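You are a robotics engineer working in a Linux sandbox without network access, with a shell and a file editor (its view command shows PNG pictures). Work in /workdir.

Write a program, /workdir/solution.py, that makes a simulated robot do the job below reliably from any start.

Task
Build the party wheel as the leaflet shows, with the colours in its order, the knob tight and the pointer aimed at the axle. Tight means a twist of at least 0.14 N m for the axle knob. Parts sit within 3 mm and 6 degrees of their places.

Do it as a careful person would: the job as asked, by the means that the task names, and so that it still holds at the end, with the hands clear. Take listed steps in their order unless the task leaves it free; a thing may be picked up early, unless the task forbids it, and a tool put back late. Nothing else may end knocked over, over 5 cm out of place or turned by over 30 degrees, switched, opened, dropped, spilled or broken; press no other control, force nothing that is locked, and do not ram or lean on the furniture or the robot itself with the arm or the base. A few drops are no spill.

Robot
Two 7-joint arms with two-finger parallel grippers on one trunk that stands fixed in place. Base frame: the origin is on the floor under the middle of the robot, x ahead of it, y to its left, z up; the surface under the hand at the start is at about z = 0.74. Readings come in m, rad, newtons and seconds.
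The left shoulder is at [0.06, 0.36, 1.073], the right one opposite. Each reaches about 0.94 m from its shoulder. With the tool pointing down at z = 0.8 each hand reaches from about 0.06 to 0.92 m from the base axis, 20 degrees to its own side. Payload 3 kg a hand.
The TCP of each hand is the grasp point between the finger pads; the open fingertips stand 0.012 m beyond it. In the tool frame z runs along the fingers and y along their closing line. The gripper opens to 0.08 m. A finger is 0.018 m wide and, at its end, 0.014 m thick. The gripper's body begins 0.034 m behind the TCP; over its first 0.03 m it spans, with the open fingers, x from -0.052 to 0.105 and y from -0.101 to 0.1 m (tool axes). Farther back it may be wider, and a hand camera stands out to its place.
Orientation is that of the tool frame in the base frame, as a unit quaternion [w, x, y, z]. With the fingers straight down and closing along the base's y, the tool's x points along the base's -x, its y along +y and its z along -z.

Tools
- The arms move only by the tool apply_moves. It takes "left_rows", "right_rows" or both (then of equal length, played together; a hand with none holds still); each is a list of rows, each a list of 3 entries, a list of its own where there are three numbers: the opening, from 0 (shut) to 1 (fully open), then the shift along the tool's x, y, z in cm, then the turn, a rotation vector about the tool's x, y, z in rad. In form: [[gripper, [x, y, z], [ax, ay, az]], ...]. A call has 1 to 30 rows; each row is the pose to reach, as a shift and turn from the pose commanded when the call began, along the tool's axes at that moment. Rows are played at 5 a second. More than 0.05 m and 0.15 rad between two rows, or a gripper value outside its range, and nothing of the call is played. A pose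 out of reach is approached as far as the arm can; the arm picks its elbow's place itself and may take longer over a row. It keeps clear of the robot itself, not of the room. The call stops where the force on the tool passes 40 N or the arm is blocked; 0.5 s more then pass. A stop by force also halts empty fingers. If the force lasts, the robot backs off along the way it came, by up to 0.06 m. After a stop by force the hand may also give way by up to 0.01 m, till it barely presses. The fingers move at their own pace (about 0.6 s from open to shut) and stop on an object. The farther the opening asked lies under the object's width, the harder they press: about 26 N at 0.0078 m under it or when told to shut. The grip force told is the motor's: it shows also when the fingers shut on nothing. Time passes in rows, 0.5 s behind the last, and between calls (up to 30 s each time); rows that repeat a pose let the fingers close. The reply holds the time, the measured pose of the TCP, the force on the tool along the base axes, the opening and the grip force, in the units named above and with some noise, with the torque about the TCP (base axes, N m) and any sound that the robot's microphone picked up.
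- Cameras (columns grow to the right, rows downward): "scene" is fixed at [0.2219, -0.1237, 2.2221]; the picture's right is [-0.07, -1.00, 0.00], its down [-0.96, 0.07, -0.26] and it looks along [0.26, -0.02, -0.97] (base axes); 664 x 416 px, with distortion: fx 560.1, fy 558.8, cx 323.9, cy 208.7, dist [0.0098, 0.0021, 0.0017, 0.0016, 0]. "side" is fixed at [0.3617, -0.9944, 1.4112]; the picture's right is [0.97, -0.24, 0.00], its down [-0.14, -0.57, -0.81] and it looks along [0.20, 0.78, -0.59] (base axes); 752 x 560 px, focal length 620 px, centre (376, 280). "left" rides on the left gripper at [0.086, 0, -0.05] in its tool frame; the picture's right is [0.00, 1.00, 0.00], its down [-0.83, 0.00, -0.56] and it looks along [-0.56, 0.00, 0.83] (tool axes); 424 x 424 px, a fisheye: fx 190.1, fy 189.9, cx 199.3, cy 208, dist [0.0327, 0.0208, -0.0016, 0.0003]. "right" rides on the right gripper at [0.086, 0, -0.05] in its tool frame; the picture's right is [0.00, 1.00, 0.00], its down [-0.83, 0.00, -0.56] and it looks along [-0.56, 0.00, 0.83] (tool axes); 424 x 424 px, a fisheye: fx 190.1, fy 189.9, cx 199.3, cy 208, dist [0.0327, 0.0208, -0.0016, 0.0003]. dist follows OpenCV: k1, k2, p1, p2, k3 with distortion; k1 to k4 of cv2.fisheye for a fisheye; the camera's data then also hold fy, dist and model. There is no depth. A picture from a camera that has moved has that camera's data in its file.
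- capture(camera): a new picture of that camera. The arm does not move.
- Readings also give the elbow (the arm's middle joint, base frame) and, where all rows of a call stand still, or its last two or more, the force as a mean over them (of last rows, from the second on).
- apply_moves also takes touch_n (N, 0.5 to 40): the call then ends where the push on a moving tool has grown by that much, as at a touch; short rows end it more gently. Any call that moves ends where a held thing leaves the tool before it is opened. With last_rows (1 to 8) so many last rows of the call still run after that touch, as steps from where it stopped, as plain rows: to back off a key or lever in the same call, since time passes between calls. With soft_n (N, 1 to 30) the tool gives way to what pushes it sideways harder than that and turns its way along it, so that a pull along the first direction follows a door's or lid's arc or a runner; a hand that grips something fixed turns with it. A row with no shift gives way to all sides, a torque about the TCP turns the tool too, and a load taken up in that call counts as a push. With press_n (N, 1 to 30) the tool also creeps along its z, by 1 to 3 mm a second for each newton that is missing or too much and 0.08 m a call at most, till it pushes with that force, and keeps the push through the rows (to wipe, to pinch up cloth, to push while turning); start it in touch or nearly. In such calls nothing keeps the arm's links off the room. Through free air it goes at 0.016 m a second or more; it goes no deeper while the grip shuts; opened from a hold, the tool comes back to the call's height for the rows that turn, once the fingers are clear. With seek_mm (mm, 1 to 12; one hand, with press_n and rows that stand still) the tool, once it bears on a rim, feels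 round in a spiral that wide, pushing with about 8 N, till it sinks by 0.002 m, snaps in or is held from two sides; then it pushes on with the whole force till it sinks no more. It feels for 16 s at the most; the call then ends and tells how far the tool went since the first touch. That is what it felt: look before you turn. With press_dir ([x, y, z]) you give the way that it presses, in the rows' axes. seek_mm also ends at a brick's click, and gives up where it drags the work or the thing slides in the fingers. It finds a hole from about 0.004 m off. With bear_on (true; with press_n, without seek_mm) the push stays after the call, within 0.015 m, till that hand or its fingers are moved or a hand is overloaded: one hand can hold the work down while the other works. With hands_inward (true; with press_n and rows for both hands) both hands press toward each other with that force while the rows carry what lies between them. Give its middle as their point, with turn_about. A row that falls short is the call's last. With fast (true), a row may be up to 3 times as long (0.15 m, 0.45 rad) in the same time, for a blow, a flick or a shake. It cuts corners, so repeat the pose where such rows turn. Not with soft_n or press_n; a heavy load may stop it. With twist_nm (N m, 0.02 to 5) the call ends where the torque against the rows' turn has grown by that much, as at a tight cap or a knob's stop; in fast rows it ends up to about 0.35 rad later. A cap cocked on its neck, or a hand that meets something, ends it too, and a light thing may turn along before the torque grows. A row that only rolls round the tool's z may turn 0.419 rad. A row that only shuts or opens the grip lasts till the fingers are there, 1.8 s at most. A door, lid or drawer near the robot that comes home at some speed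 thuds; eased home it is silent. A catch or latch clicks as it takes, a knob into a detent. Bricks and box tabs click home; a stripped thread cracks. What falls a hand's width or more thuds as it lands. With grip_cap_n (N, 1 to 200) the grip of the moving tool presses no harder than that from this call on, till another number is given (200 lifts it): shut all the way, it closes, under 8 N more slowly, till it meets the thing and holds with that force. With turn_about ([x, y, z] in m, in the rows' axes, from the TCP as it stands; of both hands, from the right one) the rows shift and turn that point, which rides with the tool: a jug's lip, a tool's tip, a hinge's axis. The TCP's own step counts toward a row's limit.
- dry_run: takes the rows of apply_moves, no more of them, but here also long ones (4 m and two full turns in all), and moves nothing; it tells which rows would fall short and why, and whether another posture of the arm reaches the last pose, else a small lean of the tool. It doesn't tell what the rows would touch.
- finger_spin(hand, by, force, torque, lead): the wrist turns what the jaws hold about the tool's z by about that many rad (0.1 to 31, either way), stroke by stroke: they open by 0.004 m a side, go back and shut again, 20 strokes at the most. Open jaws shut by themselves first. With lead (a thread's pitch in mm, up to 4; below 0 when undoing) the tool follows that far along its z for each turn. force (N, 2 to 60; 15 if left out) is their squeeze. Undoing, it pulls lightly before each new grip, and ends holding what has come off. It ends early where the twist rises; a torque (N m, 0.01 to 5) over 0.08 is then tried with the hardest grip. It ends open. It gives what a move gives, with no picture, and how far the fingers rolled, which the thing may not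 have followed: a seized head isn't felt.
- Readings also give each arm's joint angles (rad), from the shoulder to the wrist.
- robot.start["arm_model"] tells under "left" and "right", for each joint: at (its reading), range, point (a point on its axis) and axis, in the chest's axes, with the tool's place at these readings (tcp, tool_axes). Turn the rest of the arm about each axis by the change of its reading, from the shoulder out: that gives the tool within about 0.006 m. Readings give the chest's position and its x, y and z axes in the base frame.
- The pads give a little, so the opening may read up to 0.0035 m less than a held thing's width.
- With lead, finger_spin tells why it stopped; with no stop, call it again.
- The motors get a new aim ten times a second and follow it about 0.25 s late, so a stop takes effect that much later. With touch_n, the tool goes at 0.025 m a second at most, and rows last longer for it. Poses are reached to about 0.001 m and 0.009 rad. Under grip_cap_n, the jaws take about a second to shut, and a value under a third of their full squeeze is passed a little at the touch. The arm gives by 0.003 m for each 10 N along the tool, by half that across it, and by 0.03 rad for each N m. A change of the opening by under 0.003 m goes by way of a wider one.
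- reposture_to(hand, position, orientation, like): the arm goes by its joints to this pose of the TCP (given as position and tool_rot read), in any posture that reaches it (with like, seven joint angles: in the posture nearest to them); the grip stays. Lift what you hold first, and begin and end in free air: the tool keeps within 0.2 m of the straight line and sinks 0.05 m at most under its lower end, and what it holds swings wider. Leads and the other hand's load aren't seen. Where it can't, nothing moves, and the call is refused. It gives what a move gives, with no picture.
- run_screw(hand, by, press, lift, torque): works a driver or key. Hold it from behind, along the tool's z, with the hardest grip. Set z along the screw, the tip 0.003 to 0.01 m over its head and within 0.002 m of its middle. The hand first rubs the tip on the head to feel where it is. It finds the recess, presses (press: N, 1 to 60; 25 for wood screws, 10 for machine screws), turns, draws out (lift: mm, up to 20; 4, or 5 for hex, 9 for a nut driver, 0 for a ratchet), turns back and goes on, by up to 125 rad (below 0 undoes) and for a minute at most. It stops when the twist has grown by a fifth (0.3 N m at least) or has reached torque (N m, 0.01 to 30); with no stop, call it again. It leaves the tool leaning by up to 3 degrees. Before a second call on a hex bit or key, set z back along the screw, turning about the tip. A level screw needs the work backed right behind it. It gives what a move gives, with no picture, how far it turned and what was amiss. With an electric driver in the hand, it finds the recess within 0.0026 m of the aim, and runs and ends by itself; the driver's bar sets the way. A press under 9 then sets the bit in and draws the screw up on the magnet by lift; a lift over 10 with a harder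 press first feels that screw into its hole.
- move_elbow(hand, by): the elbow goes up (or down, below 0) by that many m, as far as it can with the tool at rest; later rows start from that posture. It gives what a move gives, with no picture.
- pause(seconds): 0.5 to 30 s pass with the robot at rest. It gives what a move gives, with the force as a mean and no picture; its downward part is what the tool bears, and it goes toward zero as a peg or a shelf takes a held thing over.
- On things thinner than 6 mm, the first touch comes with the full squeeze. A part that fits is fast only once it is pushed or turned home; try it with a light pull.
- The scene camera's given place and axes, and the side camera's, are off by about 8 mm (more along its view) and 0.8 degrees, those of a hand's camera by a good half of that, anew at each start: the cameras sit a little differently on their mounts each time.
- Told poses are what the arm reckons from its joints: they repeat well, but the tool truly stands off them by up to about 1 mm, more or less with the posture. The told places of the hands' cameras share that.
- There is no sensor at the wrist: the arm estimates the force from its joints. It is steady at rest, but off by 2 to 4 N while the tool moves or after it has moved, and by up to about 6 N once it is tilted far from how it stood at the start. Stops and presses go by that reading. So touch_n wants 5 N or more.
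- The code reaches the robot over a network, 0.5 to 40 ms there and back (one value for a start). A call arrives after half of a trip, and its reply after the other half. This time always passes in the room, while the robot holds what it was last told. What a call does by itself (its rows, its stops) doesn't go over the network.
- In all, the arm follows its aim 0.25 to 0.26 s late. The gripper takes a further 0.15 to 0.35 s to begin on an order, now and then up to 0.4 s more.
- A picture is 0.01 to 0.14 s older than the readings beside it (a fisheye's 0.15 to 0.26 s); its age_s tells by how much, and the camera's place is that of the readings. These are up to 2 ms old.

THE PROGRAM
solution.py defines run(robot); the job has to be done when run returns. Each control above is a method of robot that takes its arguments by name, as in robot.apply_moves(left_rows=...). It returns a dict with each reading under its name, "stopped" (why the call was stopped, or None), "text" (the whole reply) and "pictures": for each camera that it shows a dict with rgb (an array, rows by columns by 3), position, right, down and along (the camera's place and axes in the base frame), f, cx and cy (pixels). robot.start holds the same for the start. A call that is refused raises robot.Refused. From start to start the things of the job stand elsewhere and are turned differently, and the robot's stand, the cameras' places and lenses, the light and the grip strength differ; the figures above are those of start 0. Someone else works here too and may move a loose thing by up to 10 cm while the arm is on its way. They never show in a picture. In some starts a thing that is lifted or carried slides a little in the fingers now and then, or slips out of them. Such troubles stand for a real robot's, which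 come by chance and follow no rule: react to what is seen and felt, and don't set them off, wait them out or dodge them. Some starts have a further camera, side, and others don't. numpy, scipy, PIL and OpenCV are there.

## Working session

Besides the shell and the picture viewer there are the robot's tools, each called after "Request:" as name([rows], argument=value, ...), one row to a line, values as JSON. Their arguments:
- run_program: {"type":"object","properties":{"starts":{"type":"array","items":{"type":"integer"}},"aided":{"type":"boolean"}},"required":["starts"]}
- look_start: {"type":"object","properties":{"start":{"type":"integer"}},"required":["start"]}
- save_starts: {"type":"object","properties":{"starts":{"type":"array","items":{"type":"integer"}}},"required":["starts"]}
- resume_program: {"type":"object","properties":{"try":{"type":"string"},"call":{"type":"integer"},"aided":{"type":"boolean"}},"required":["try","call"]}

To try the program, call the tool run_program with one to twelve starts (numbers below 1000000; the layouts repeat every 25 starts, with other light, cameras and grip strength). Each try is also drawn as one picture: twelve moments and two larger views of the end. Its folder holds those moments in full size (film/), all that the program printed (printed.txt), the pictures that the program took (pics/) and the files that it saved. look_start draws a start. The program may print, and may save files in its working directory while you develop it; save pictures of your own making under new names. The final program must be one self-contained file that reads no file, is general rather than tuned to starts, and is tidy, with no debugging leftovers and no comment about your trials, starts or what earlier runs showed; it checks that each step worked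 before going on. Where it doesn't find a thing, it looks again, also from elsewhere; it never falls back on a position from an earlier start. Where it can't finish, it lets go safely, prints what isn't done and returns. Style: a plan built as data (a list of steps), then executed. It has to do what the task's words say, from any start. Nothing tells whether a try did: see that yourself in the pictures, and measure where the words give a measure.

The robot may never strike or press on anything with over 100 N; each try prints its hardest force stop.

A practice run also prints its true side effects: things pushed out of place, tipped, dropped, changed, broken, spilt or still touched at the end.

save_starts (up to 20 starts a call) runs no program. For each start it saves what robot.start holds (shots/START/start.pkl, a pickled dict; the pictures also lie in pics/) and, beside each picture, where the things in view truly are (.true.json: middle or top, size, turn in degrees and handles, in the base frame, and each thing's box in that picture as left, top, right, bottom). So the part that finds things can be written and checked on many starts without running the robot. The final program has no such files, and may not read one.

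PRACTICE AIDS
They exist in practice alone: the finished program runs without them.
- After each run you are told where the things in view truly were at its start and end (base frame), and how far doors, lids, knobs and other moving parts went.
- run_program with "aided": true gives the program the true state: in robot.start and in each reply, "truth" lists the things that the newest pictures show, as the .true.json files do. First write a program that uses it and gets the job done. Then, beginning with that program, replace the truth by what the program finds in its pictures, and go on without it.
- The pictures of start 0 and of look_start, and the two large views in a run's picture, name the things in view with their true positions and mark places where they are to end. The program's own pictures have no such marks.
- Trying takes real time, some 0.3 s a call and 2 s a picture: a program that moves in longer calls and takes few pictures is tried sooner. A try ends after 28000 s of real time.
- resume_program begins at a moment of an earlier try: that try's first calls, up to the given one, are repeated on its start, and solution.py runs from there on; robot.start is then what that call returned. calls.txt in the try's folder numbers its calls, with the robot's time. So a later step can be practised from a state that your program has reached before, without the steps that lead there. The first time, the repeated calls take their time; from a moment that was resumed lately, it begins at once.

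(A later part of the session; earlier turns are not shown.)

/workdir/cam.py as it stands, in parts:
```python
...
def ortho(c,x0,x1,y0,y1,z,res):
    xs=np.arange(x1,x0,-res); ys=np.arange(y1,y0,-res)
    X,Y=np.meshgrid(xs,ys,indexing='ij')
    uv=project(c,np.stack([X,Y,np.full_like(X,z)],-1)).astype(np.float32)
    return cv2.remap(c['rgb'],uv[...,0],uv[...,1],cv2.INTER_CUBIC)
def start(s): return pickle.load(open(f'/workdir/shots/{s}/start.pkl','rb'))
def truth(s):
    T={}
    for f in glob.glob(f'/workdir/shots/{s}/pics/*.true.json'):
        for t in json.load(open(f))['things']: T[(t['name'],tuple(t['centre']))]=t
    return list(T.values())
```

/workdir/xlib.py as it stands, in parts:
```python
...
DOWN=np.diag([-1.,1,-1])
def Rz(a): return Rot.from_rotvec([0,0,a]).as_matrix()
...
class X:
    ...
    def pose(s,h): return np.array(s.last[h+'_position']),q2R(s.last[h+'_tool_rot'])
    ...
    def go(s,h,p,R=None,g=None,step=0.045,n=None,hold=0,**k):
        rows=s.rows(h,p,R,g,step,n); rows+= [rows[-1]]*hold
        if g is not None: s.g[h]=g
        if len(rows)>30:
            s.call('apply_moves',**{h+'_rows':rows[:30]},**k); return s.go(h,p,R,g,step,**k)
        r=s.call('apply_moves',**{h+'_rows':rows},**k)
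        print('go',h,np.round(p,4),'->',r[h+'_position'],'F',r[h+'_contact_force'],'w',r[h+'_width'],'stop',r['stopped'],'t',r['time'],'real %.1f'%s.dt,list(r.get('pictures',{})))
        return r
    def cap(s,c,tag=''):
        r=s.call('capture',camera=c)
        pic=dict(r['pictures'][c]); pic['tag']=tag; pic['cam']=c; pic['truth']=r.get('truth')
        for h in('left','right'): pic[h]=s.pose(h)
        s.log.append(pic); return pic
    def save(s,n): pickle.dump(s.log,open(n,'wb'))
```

View /workdir/v/a.png

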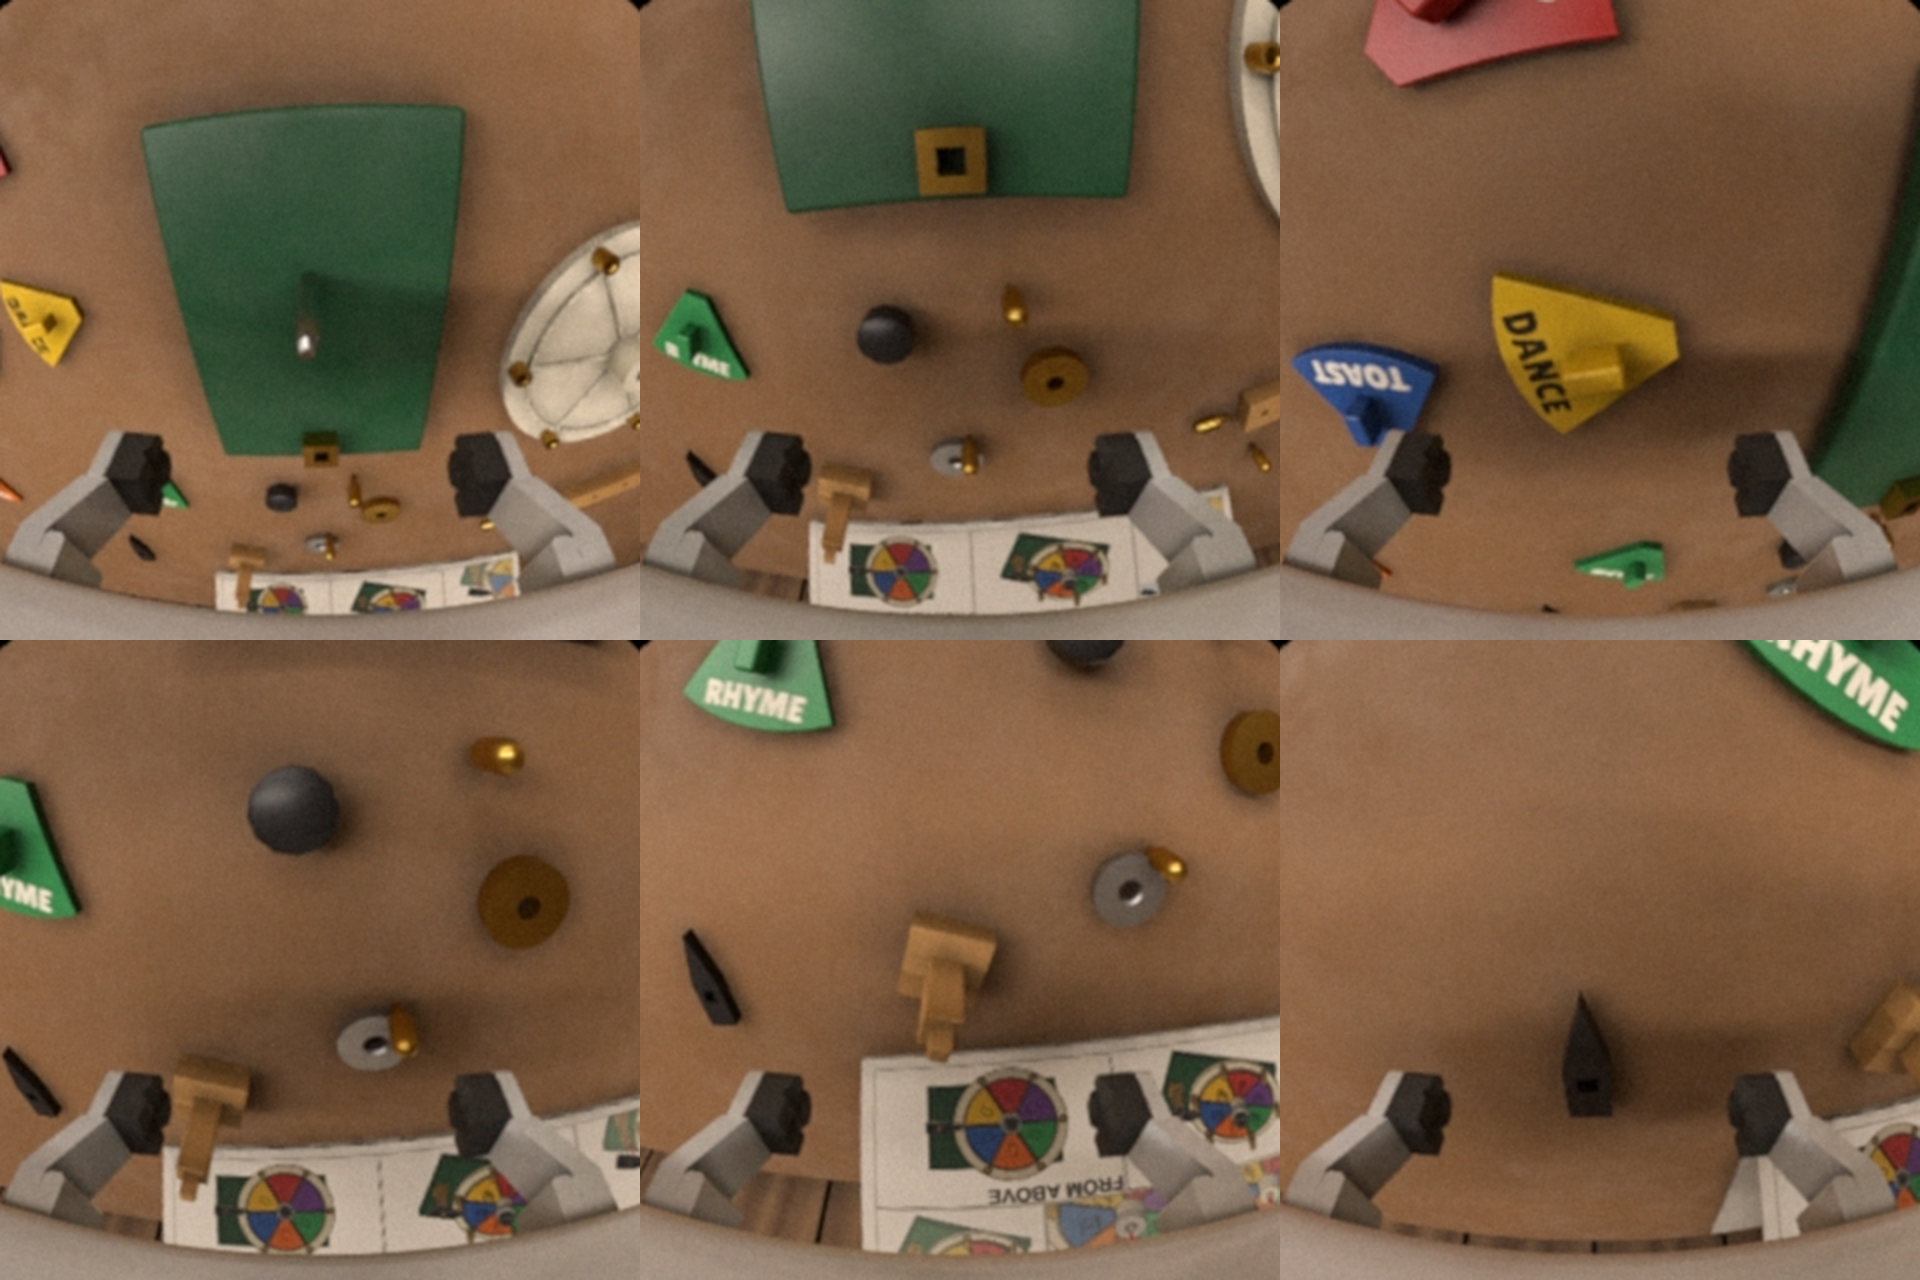

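View /workdir/v/b.png

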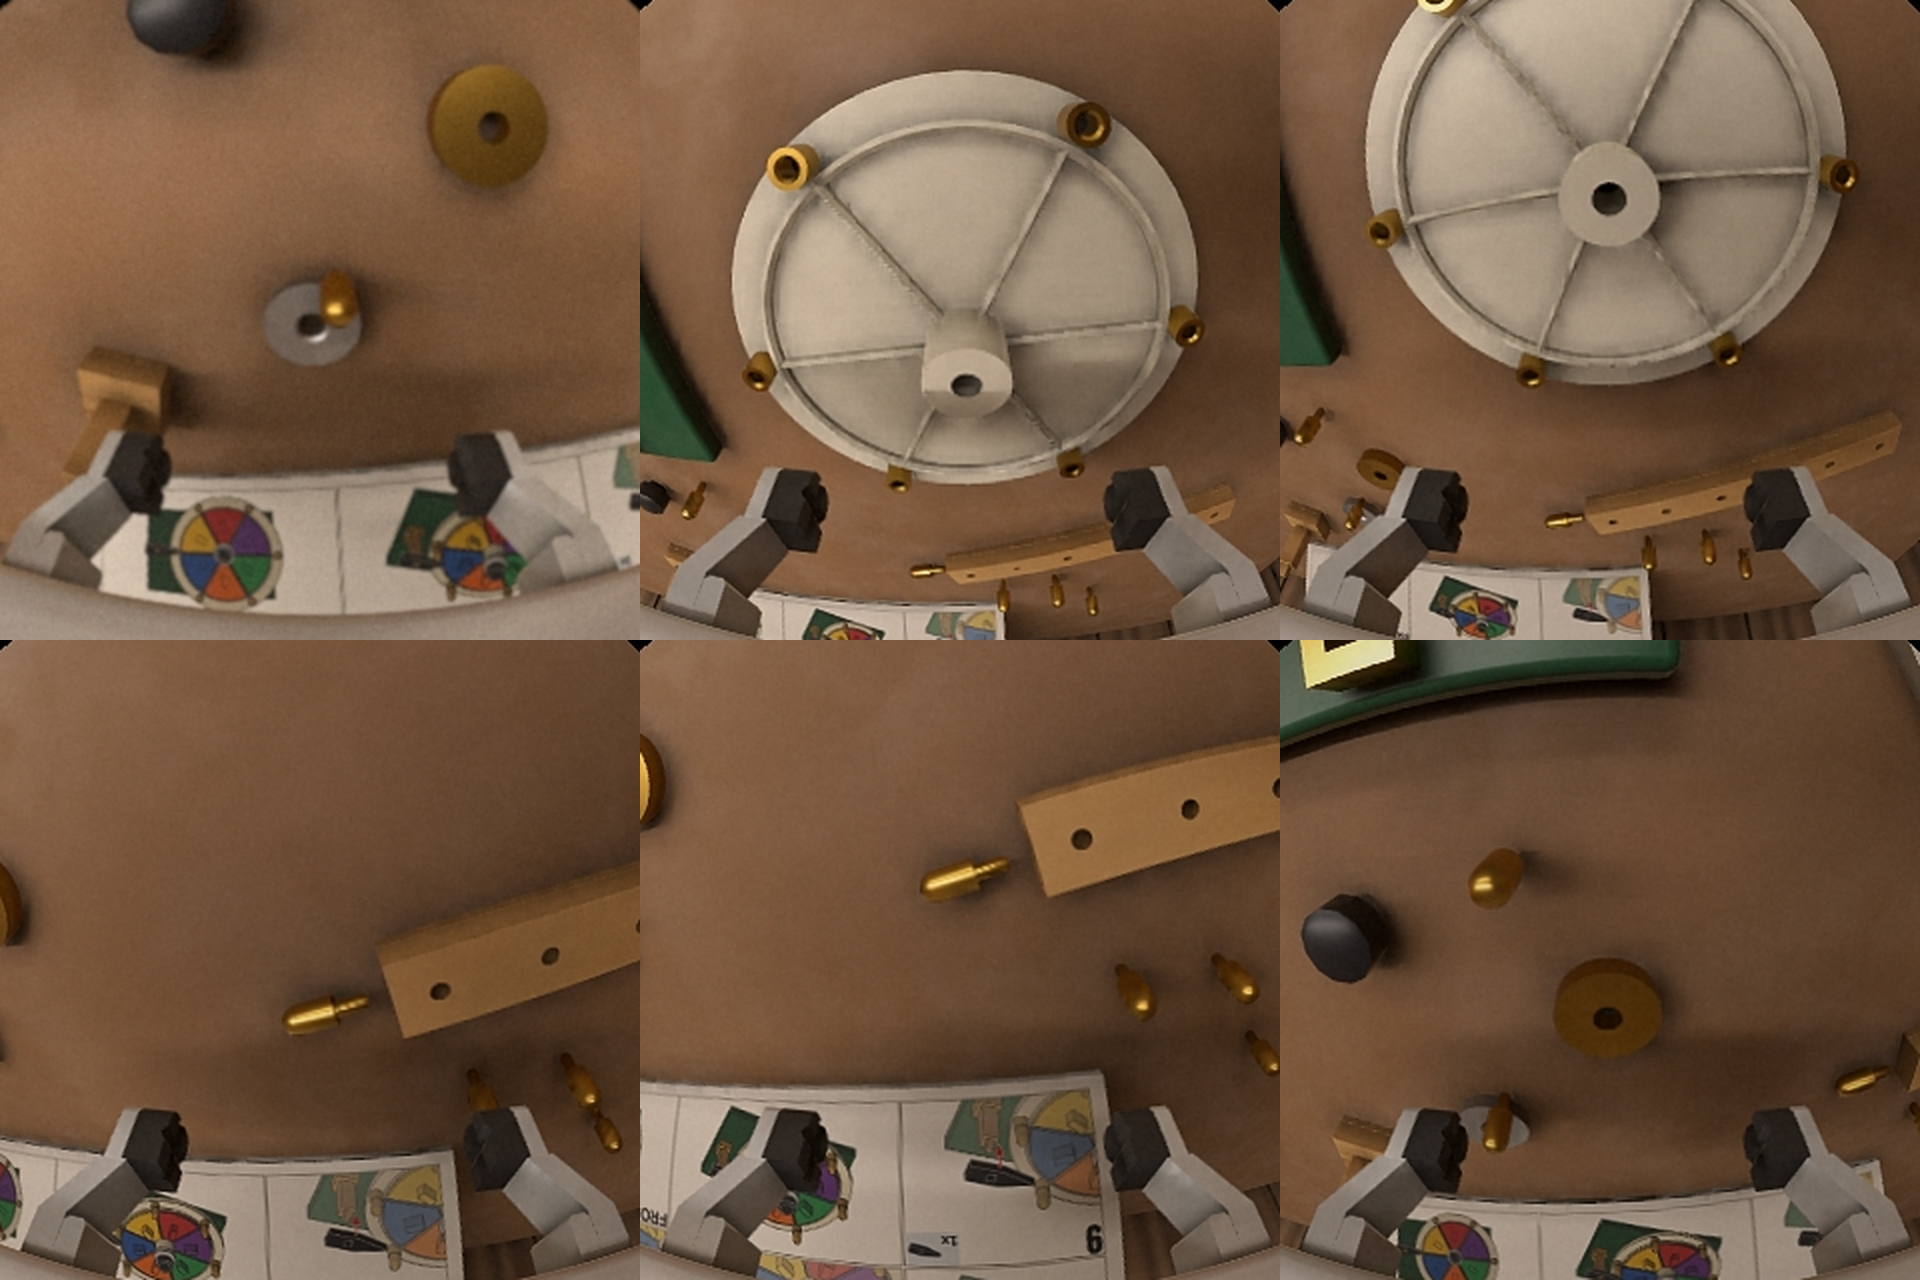

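```bash
cd /workdir; cat > solution.py <<'E'
import sys; sys.path.insert(0,'/workdir')
from xlib import *
def Ry(a): return Rot.from_rotvec([0,a,0]).as_matrix()
def run(robot):
    x=X(robot)
    x.go('left',[0.45,0.45,1.05],DOWN)
    R=Ry(-0.5)@DOWN
    x.go('right',[0.78,-0.1,1.0],R)
    for px,pz in ((0.93,1.0),(0.875,0.915)):
        for py in ((-0.15,-0.03,0.09) if pz==1.0 else (0.1,-0.03,-0.1)):
            x.go('right',[px,py,pz],R); x.cap('right','leaf')
    x.go('right',[0.6,-0.3,1.0],DOWN)
    for g in (0.5,0.15,0.0):
        x.go('right',[0.6,-0.3,1.0],DOWN,g=g,hold=5); x.cap('right','fing')
    x.go('right',[0.42,-0.75,1.2],Rz(-1.2)@Ry(-1.2)@DOWN,g=0.5); x.cap('side','fing')
    x.save('log.pkl')
E
```

```text
(no output)
```

Request:
run_program(starts=[0])

```text
start 0: the program ran to its end; ended at 23 s after 23 calls; force stops 0; side effects: none; picture: runs/004_start0/film.png
truly, at the start (base frame, m): wheel plinth middle [0.504, -0.078, 0.78], turned 2.0 degrees; bearing ring middle [0.726, -0.016, 0.745], turned -25.0 degrees; wheel disc middle [0.531, 0.151, 0.758], turned 98.0 degrees; red wedge middle [0.385, -0.292, 0.751], turned -142.0 degrees; wheel peg middle [0.669, -0.046, 0.756], turned 71.0 degrees; yellow wedge middle [0.502, -0.261, 0.751], turned 13.0 degrees; wheel peg middle [0.777, 0.121, 0.746], turned 20.0 degrees; blue wedge middle [0.53, -0.361, 0.751], turned -94.0 degrees; wheel peg middle [0.818, 0.191, 0.756], turned 115.0 degrees; orange wedge middle [0.746, -0.493, 0.751], turned 80.0 degrees; wheel peg middle [0.863, 0.29, 0.756], turned 59.0 degrees; green wedge middle [0.694, -0.235, 0.751], turned 68.0 degrees; wheel peg middle [0.784, -0.065, 0.756], turned 156.0 degrees; purple wedge middle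 [0.574, -0.566, 0.751], turned -77.0 degrees; wheel peg middle [0.812, 0.241, 0.756], turned 81.0 degrees; hub washer middle [0.803, -0.074, 0.744], turned -10.0 degrees
truly, at the end (base frame, m): wheel plinth middle [0.504, -0.078, 0.78], turned 2.0 degrees; bearing ring middle [0.726, -0.016, 0.745], turned -25.0 degrees; wheel disc middle [0.531, 0.151, 0.758], turned 98.0 degrees; red wedge middle [0.385, -0.292, 0.751], turned -142.0 degrees; wheel peg middle [0.669, -0.046, 0.756], turned 71.0 degrees; yellow wedge middle [0.502, -0.261, 0.751], turned 13.0 degrees; wheel peg middle [0.777, 0.121, 0.746], turned 20.0 degrees; blue wedge middle [0.53, -0.361, 0.751], turned -94.0 degrees; wheel peg middle [0.818, 0.191, 0.756], turned 115.0 degrees; orange wedge middle [0.746, -0.493, 0.751], turned 80.0 degrees; wheel peg middle [0.863, 0.29, 0.756], turned 59.0 degrees; green wedge middle [0.694, -0.235, 0.751], turned 68.0 degrees; wheel peg middle [0.784, -0.065, 0.756], turned 156.0 degrees; purple wedge middle [0.574, -0.566, 0.751], turned -77.0 degrees; wheel peg middle [0.812, 0.241, 0.756], turned 81.0 degrees; hub washer middle [0.803, -0.074, 0.744], turned -10.0 degrees
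go left [0.45 0.45 1.05] -> [0.4493, 0.4499, 1.0497] F [0.4, -0.6, -0.1] w 0.08 stop None t 2.0 real 1.9 []
go right [ 0.78 -0.1   1.  ] -> [0.7797, -0.1001, 1.0013] F [0.3, 0.0, 1.1] w 0.08 stop None t 4.1 real 1.9 []
go right [ 0.93 -0.15  1.  ] -> [0.9251, -0.1472, 0.9982] F [1.2, 0.5, -1.2] w 0.08 stop None t 5.8 real 1.7 []
go right [ 0.93 -0.03  1.  ] -> [0.9243, -0.1426, 0.9999] F [0.7, -0.1, 1.0] w 0.08 stop None t 6.7 real 0.9 []
go right [0.93 0.09 1.  ] -> [0.9234, -0.1388, 0.9999] F [-0.4, -0.2, -0.1] w 0.08 stop None t 7.6 real 1.0 []
go right [0.875 0.1   0.915] -> [0.9122, -0.0999, 0.9854] F [2.2, 0.2, 1.4] w 0.08 stop None t 9.4 real 1.6 []
go right [ 0.875 -0.03   0.915] -> [0.8756, -0.0299, 0.9158] F [1.3, 0.0, 1.4] w 0.08 stop None t 10.7 real 1.2 []
go right [ 0.875 -0.1    0.915] -> [0.8746, -0.1, 0.9149] F [1.2, 0.8, 0.2] w 0.08 stop None t 11.8 real 1.0 []
go right [ 0.6 -0.3  1. ] -> [0.6008, -0.3006, 1.0003] F [1.1, 0.3, 0.0] w 0.08 stop None t 14.8 real 2.6 []
go right [ 0.6 -0.3  1. ] -> [0.5999, -0.2995, 1.0002] F [1.3, -0.4, -0.5] w 0.0401 stop None t 16.5 real 1.2 []
go right [ 0.6 -0.3  1. ] -> [0.5998, -0.2994, 1.0002] F [-0.3, -0.9, 0.2] w 0.012 stop None t 18.2 real 1.4 []
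go right [ 0.6 -0.3  1. ] -> [0.5997, -0.3, 1.0001] F [1.1, 1.1, -0.7] w 0.0 stop None t 19.9 real 1.4 []
go right [ 0.42 -0.75  1.2 ] -> [0.4211, -0.7509, 1.1999] F [-0.4, 2.8, -0.1] w 0.0401 stop None t 23.2 real 2.8 []
```

```bash
cd /workdir; python3 -c "
from cam import *
from PIL import Image
L=pickle.load(open('runs/004_start0/log.pkl','rb'))
W=Image.new('RGB',(1800,1800))
for i,k in enumerate([0,3,4]):
    W.paste(Image.fromarray(L[k]['rgb'][::-1,::-1]).crop((40,80,400,380)).resize((900,750),Image.LANCZOS),((i%2)*900,(i//2)*750))
for i,k in enumerate([6,7,8]):
    W.paste(Image.fromarray(L[k]['rgb']).crop((120,240,280,340)).resize((600,375),Image.LANCZOS),([900,900,0][i],[750,1125,1425][i]))
W.save('v/a.png')
"
```

```text
(no output)
```

View /workdir/v/a.png

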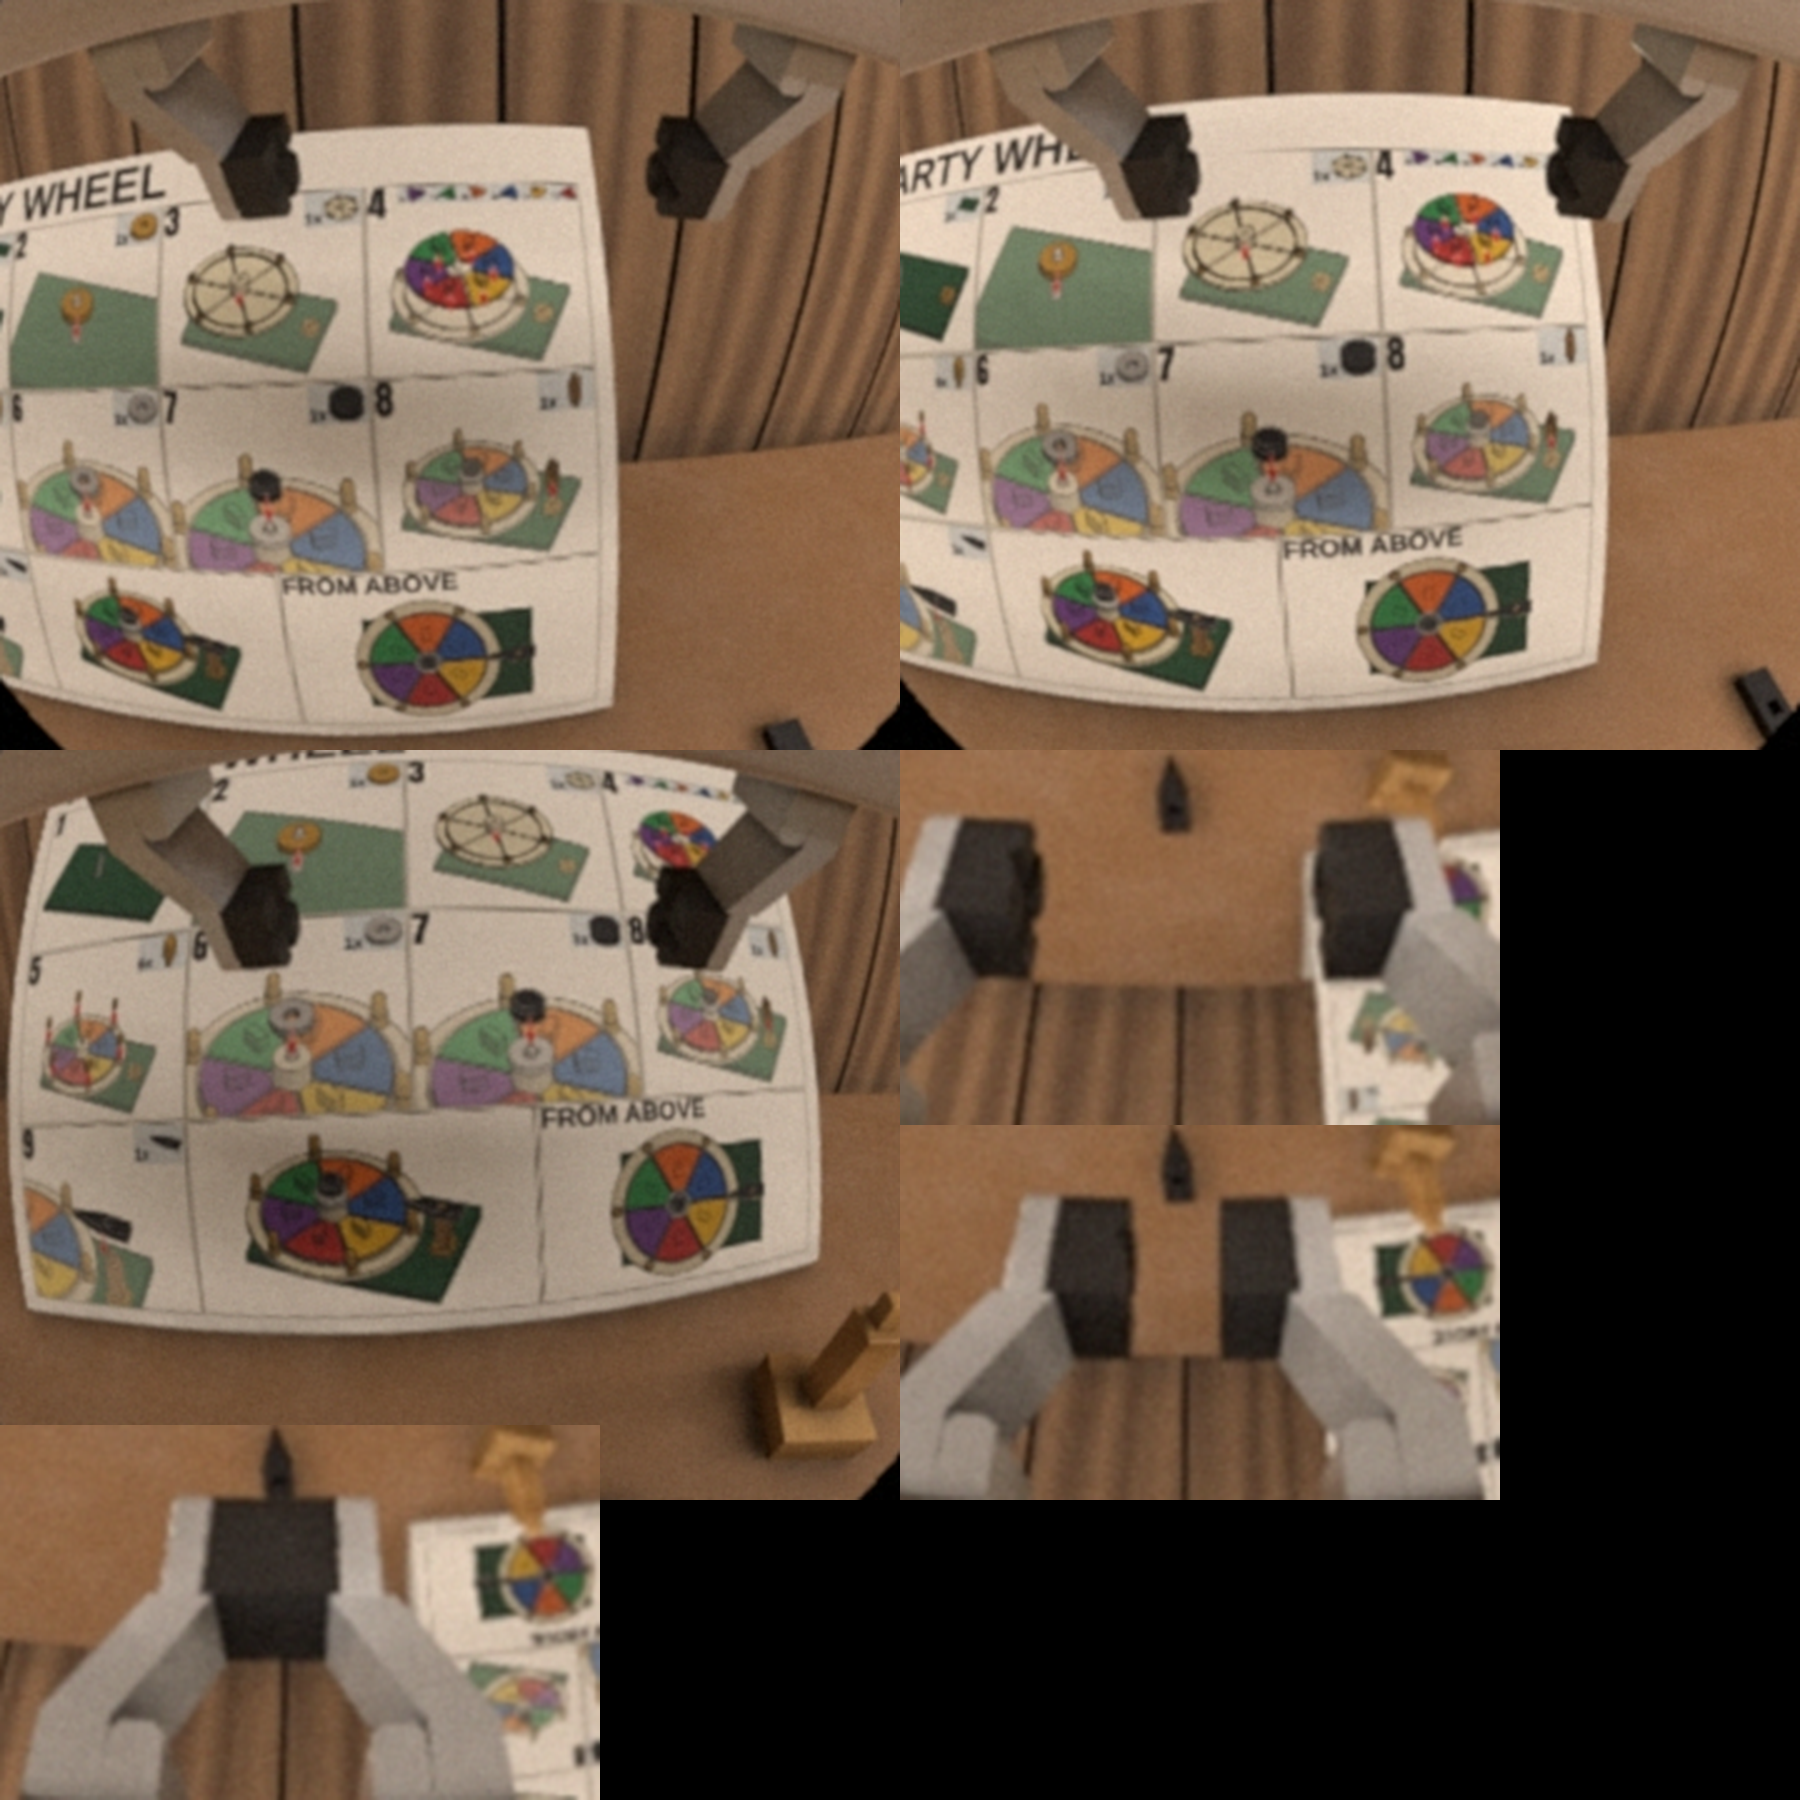

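View /workdir/runs/004_start0/film.png

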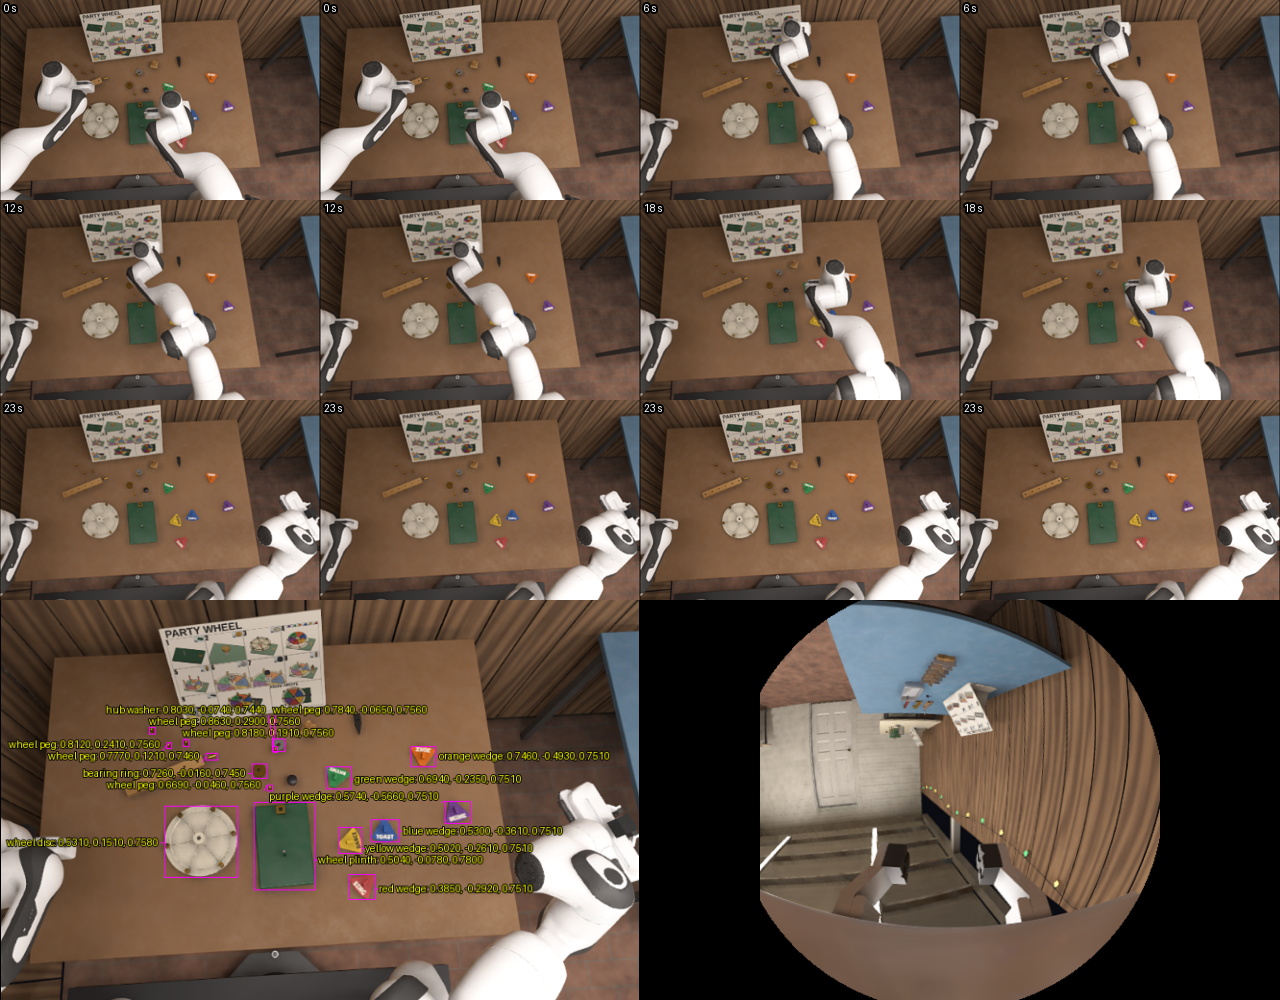

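```bash
cd /workdir; python3 -c "
from cam import *
from PIL import Image
W=Image.new('RGB',(424*5,424*2))
for i,s in enumerate([10,16,9,22,23]):
    d=start(s)
    for j,h in enumerate(['left','right']): W.paste(Image.fromarray(d['pictures'][h]['rgb']),(i*424,j*424))
W.save('v/a.png')
for t in truth(10): print(t['name'],t['centre'],t['yaw'])
for s in range(25):
    d=start(s)
    print(s,[(round(c['f']),round(c['cx']),round(c['cy']),np.round(c['dist'],3).tolist(),np.round(np.array(c['position'])-d[h+'_position'],4).tolist(),np.round(c['along'],3).tolist()) for h,c in d['pictures'].items() if h=='left'])
o=ortho(start(10)['pictures']['scene'],0.3,1.0,-0.6,0.5,0.745,0.001)
Image.fromarray(o).save('v/b.png')
"
```

```text
wheel plinth [0.484, -0.144, 0.78] 165.0
bearing ring [0.661, -0.105, 0.745] -73.0
wheel disc [0.567, 0.254, 0.758] -44.0
red wedge [0.496, -0.453, 0.751] -91.0
wheel peg [0.83, 0.212, 0.756] -113.0
yellow wedge [0.607, -0.304, 0.751] -11.0
wheel peg [0.837, 0.417, 0.756] 97.0
blue wedge [0.624, -0.403, 0.751] -16.0
wheel peg [0.799, -0.073, 0.756] -59.0
orange wedge [0.501, -0.301, 0.751] 9.0
wheel peg [0.734, -0.001, 0.756] -93.0
green wedge [0.734, -0.371, 0.751] -2.0
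wheel peg [0.914, 0.206, 0.756] -27.0
purple wedge [0.832, -0.519, 0.751] -135.0
wheel peg [0.62, 0.087, 0.756] -17.0
hub washer [0.543, 0.049, 0.744] 48.0
0 [(190, 199, 208, [0.033, 0.021, -0.002, 0.0], [-0.0865, 0.0009, 0.0513], [0.564, 0.001, -0.826])]
1 [(190, 199, 208, [0.033, 0.021, -0.002, 0.0], [-0.087, -0.0003, 0.0509], [0.562, 0.0, -0.827])]
2 [(190, 199, 208, [0.033, 0.021, -0.002, 0.0], [-0.086, 0.0007, 0.0513], [0.561, 0.001, -0.828])]
3 [(190, 199, 208, [0.033, 0.021, -0.002, 0.0], [-0.0855, 0.0002, 0.0511], [0.564, 0.0, -0.826])]
4 [(190, 199, 208, [0.033, 0.021, -0.002, 0.0], [-0.0857, 0.0006, 0.0509], [0.562, 0.001, -0.827])]
5 [(190, 199, 208, [0.033, 0.021, -0.002, 0.0], [-0.0864, 0.0004, 0.0509], [0.563, 0.002, -0.827])]
6 [(190, 199, 208, [0.033, 0.021, -0.002, 0.0], [-0.0864, -0.0008, 0.0511], [0.563, 0.001, -0.827])]
7 [(190, 199, 208, [0.033, 0.021, -0.002, 0.0], [-0.0868, -0.0002, 0.0511], [0.562, -0.001, -0.828])]
8 [(190, 199, 208, [0.033, 0.021, -0.002, 0.0], [-0.0865, 0.0004, 0.0509], [0.563, 0.001, -0.826])]
9 [(190, 199, 208, [0.033, 0.021, -0.002, 0.0], [-0.0864, 0.001, 0.0516], [0.562, -0.0, -0.827])]
10 [(190, 199, 208, [0.033, 0.021, -0.002, 0.0], [-0.0854, 0.0006, 0.0513], [0.561, -0.0, -0.828])]
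11 [(190, 199, 208, [0.033, 0.021, -0.002, 0.0], [-0.0855, -0.0006, 0.0511], [0.562, 0.001, -0.827])]
12 [(190, 199, 208, [0.033, 0.021, -0.002, 0.0], [-0.0858, 0.0002, 0.0507], [0.562, -0.001, -0.827])]
13 [(190, 199, 208, [0.033, 0.021, -0.002, 0.0], [-0.0864, 0.0007, 0.0514], [0.563, 0.0, -0.826])]
14 [(190, 199, 208, [0.033, 0.021, -0.002, 0.0], [-0.0856, 0.0004, 0.0507], [0.561, 0.001, -0.828])]
15 [(190, 199, 208, [0.033, 0.021, -0.002, 0.0], [-0.0853, -0.0002, 0.0511], [0.562, -0.001, -0.827])]
16 [(190, 199, 208, [0.033, 0.021, -0.002, 0.0], [-0.087, -0.0007, 0.0511], [0.563, 0.0, -0.827])]
17 [(190, 199, 208, [0.033, 0.021, -0.002, 0.0], [-0.0856, -0.0001, 0.0512], [0.562, 0.001, -0.827])]
18 [(190, 199, 208, [0.033, 0.021, -0.002, 0.0], [-0.0868, 0.0003, 0.051], [0.563, 0.001, -0.826])]
19 [(190, 199, 208, [0.033, 0.021, -0.002, 0.0], [-0.087, 0.0002, 0.051], [0.561, -0.0, -0.828])]
20 [(190, 199, 208, [0.033, 0.021, -0.002, 0.0], [-0.0866, -0.0007, 0.0508], [0.563, -0.0, -0.826])]
21 [(190, 199, 208, [0.033, 0.021, -0.002, 0.0], [-0.085, -0.0001, 0.051], [0.564, 0.0, -0.826])]
22 [(190, 199, 208, [0.033, 0.021, -0.002, 0.0], [-0.0869, -0.0009, 0.0511], [0.564, 0.002, -0.826])]
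23 [(190, 199, 208, [0.033, 0.021, -0.002, 0.0], [-0.0865, 0.0005, 0.051], [0.562, -0.0, -0.827])]
24 [(190, 199, 208, [0.033, 0.021, -0.002, 0.0], [-0.0864, 0.0007, 0.0514], [0.562, 0.001, -0.827])]
```

View /workdir/v/a.png

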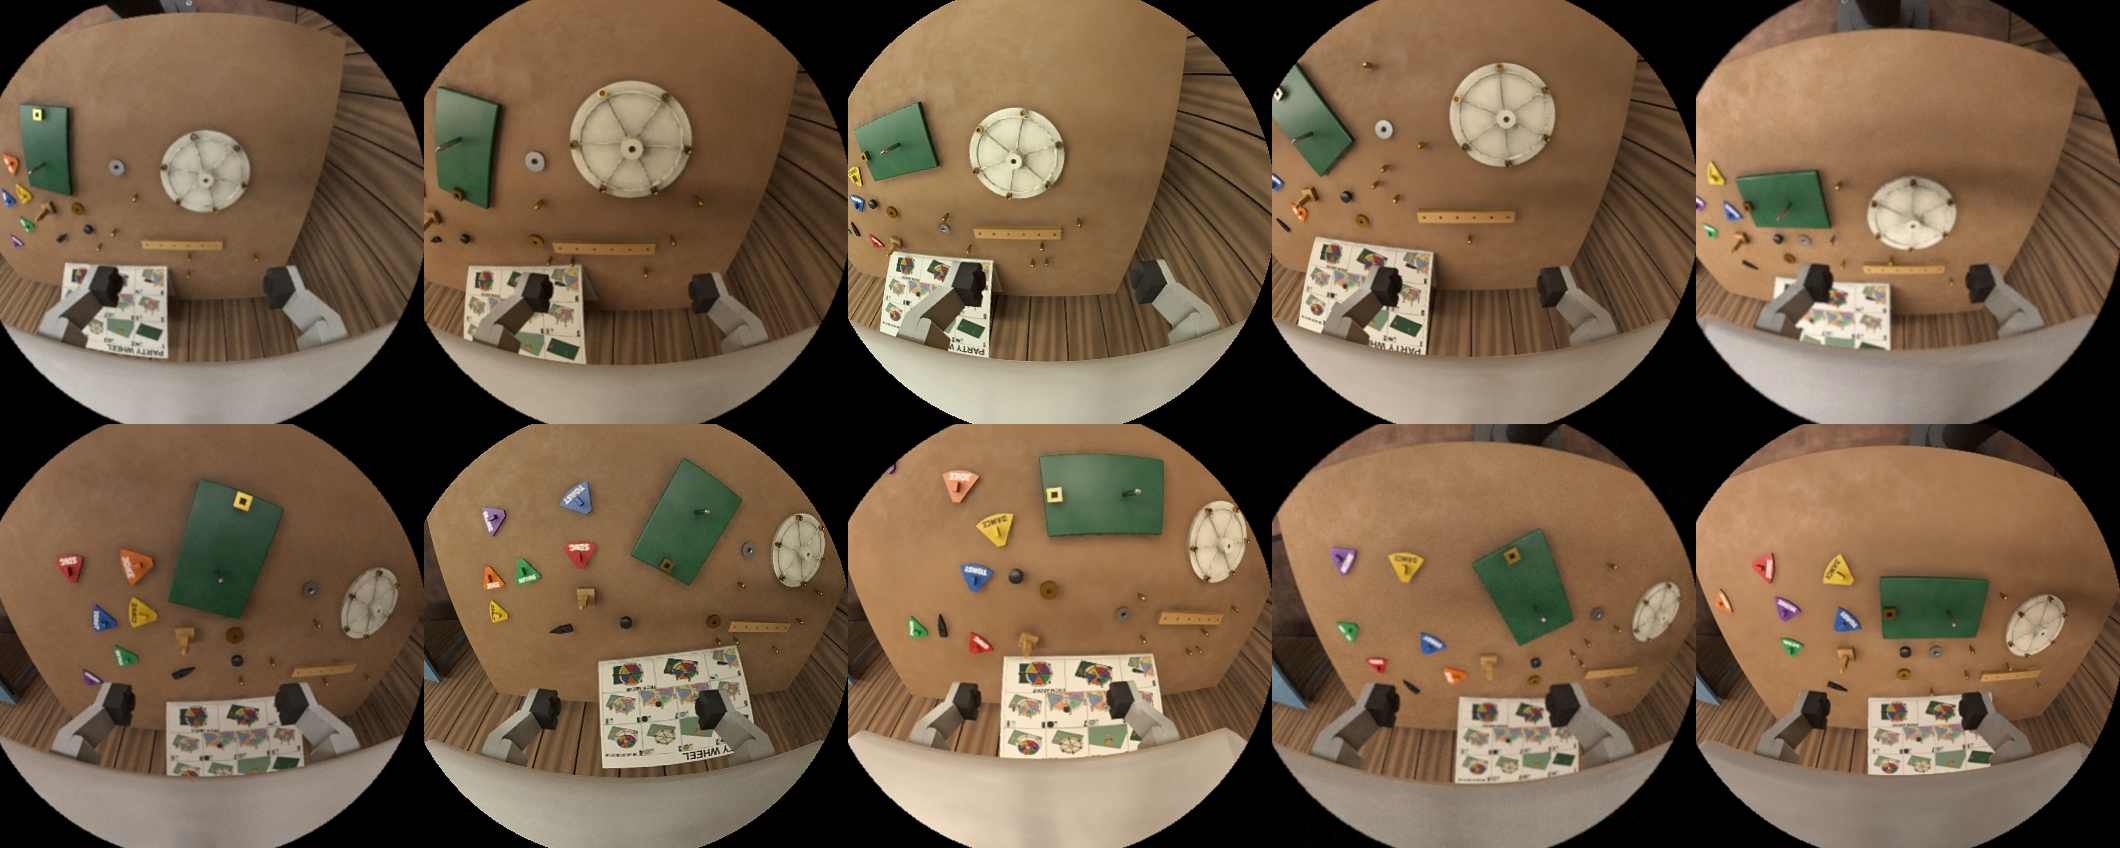

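View /workdir/v/b.png

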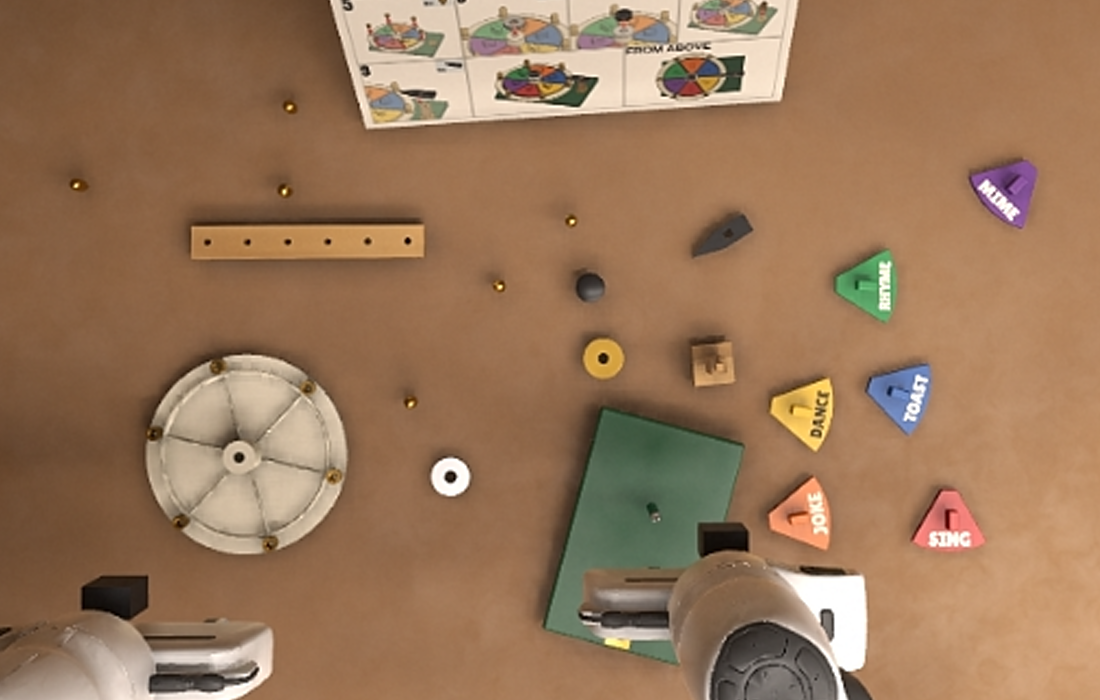

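```bash
cd /workdir; python3 -c "
from cam import *
L=pickle.load(open('runs/003_start0/log.pkl','rb'))+pickle.load(open('runs/004_start0/log.pkl','rb'))
for p in L:
    if p['cam'] in('left','right'):
        t,R=p[p['cam']]
        print(p['cam'],np.round(t,3),np.round(R.T@(p['position']-t)*1000,2),np.round(R.T@p['along'],4),np.round(R.T@p['right'],4))
"
cat > solution.py <<'E'
import sys; sys.path.insert(0,'/workdir')
from xlib import *
def run(robot):
    x=X(robot)
    def orbit(h,name,tgt,views,safe=0.87):
        for yaw,back,z in views:
            R=Rz(yaw)@DOWN
            p=np.array([*tgt,z])-R[:,0]*back
            if x.pose(h)[0][2]<safe-0.005: x.go(h,[*x.pose(h)[0][:2],safe])
            if z<safe: x.go(h,[*p[:2],safe],R)
            x.go(h,p,R,hold=1); x.cap(h,name)
    x.go('left',[0.45,0.45,1.05],DOWN)
    r='right'
    orbit(r,'plinth',(0.484,-0.144),[(0,0.03,0.88),(1.2,0.03,0.88),(2.3,0.0,0.87),(0.3,0.06,1.0),(-1.2,0.03,0.88),(-2.3,0.0,0.87)])
    orbit(r,'socket',(0.385,-0.118),[(-1.5,0.02,0.84),(0,0.06,0.84),(1.5,-0.01,0.84)])
    orbit(r,'wedge',(0.496,-0.453),[(1.5,0.0,0.785),(0,0.075,0.785),(-1.5,0.0,0.785),(-2.5,0.04,0.785)],0.8)
    orbit(r,'post',(0.645,-0.212),[(-1.5,0.0,0.84),(-0.7,0.07,0.84),(0,-0.03,0.835),(1.5,0.0,0.84)],0.85)
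    orbit(r,'pointer',(0.775,-0.222),[(1.5,0.07,0.80),(0.8,0.0,0.80),(-0.8,0.0,0.80),(-1.5,0.07,0.80)],0.85)
    orbit(r,'knob',(0.72,-0.09),[(0,-0.02,0.79),(0.9,0.0,0.80),(1.5,0.07,0.80)],0.85)
    x.go(r,[0.6,-0.3,0.95],DOWN); x.go(r,[0.45,-0.5,1.0],DOWN)
    for g in (0.5,0.2,0.0):
        x.go(r,[0.35,-0.6,0.8],DOWN,g=g,hold=5); x.cap(r,'fing')
    l='left'
    orbit(l,'disc',(0.567,0.254),[(0,0.05,0.83),(1.2,0.0,0.81),(2.3,0.07,0.82),(0.3,0.06,0.95),(-1.2,0.0,0.81),(-2.3,0.07,0.81)],0.8)
    orbit(l,'washer',(0.543,0.049),[(-1.5,0.0,0.785),(-0.7,0.07,0.785),(-0.2,-0.02,0.79)],0.8)
    orbit(l,'peg',(0.62,0.087),[(0,-0.03,0.79),(-1,0.0,0.795),(-1.6,0.07,0.80)],0.8)
    x.go(l,[*x.pose(l)[0][:2],0.87])
    orbit(l,'ring',(0.661,-0.105),[(-1.2,-0.02,0.81),(-2,0.05,0.82)],0.87)
    x.go(l,[*x.pose(l)[0][:2],0.9])
    x.go(l,[0.4,0.45,0.9],DOWN)
    for g in (0.5,0.2,0.0):
        x.go(l,[0.4,0.45,0.8],DOWN,g=g,hold=5); x.cap(l,'fing')
    x.save('log.pkl')
E
```

```text
Traceback (most recent call last):
  File "<string>", line 7, in <module>
    print(p['cam'],np.round(t,3),np.round(R.T@(p['position']-t)*1000,2),np.round(R.T@p['along'],4),np.round(R.T@p['right'],4))
                                                                                                            ~~~^~~~~~~~~~~
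ValueError: setting an array element with a sequence. The requested array has an inhomogeneous shape after 2 dimensions. The detected shape was (2, 3) + inhomogeneous part.
```

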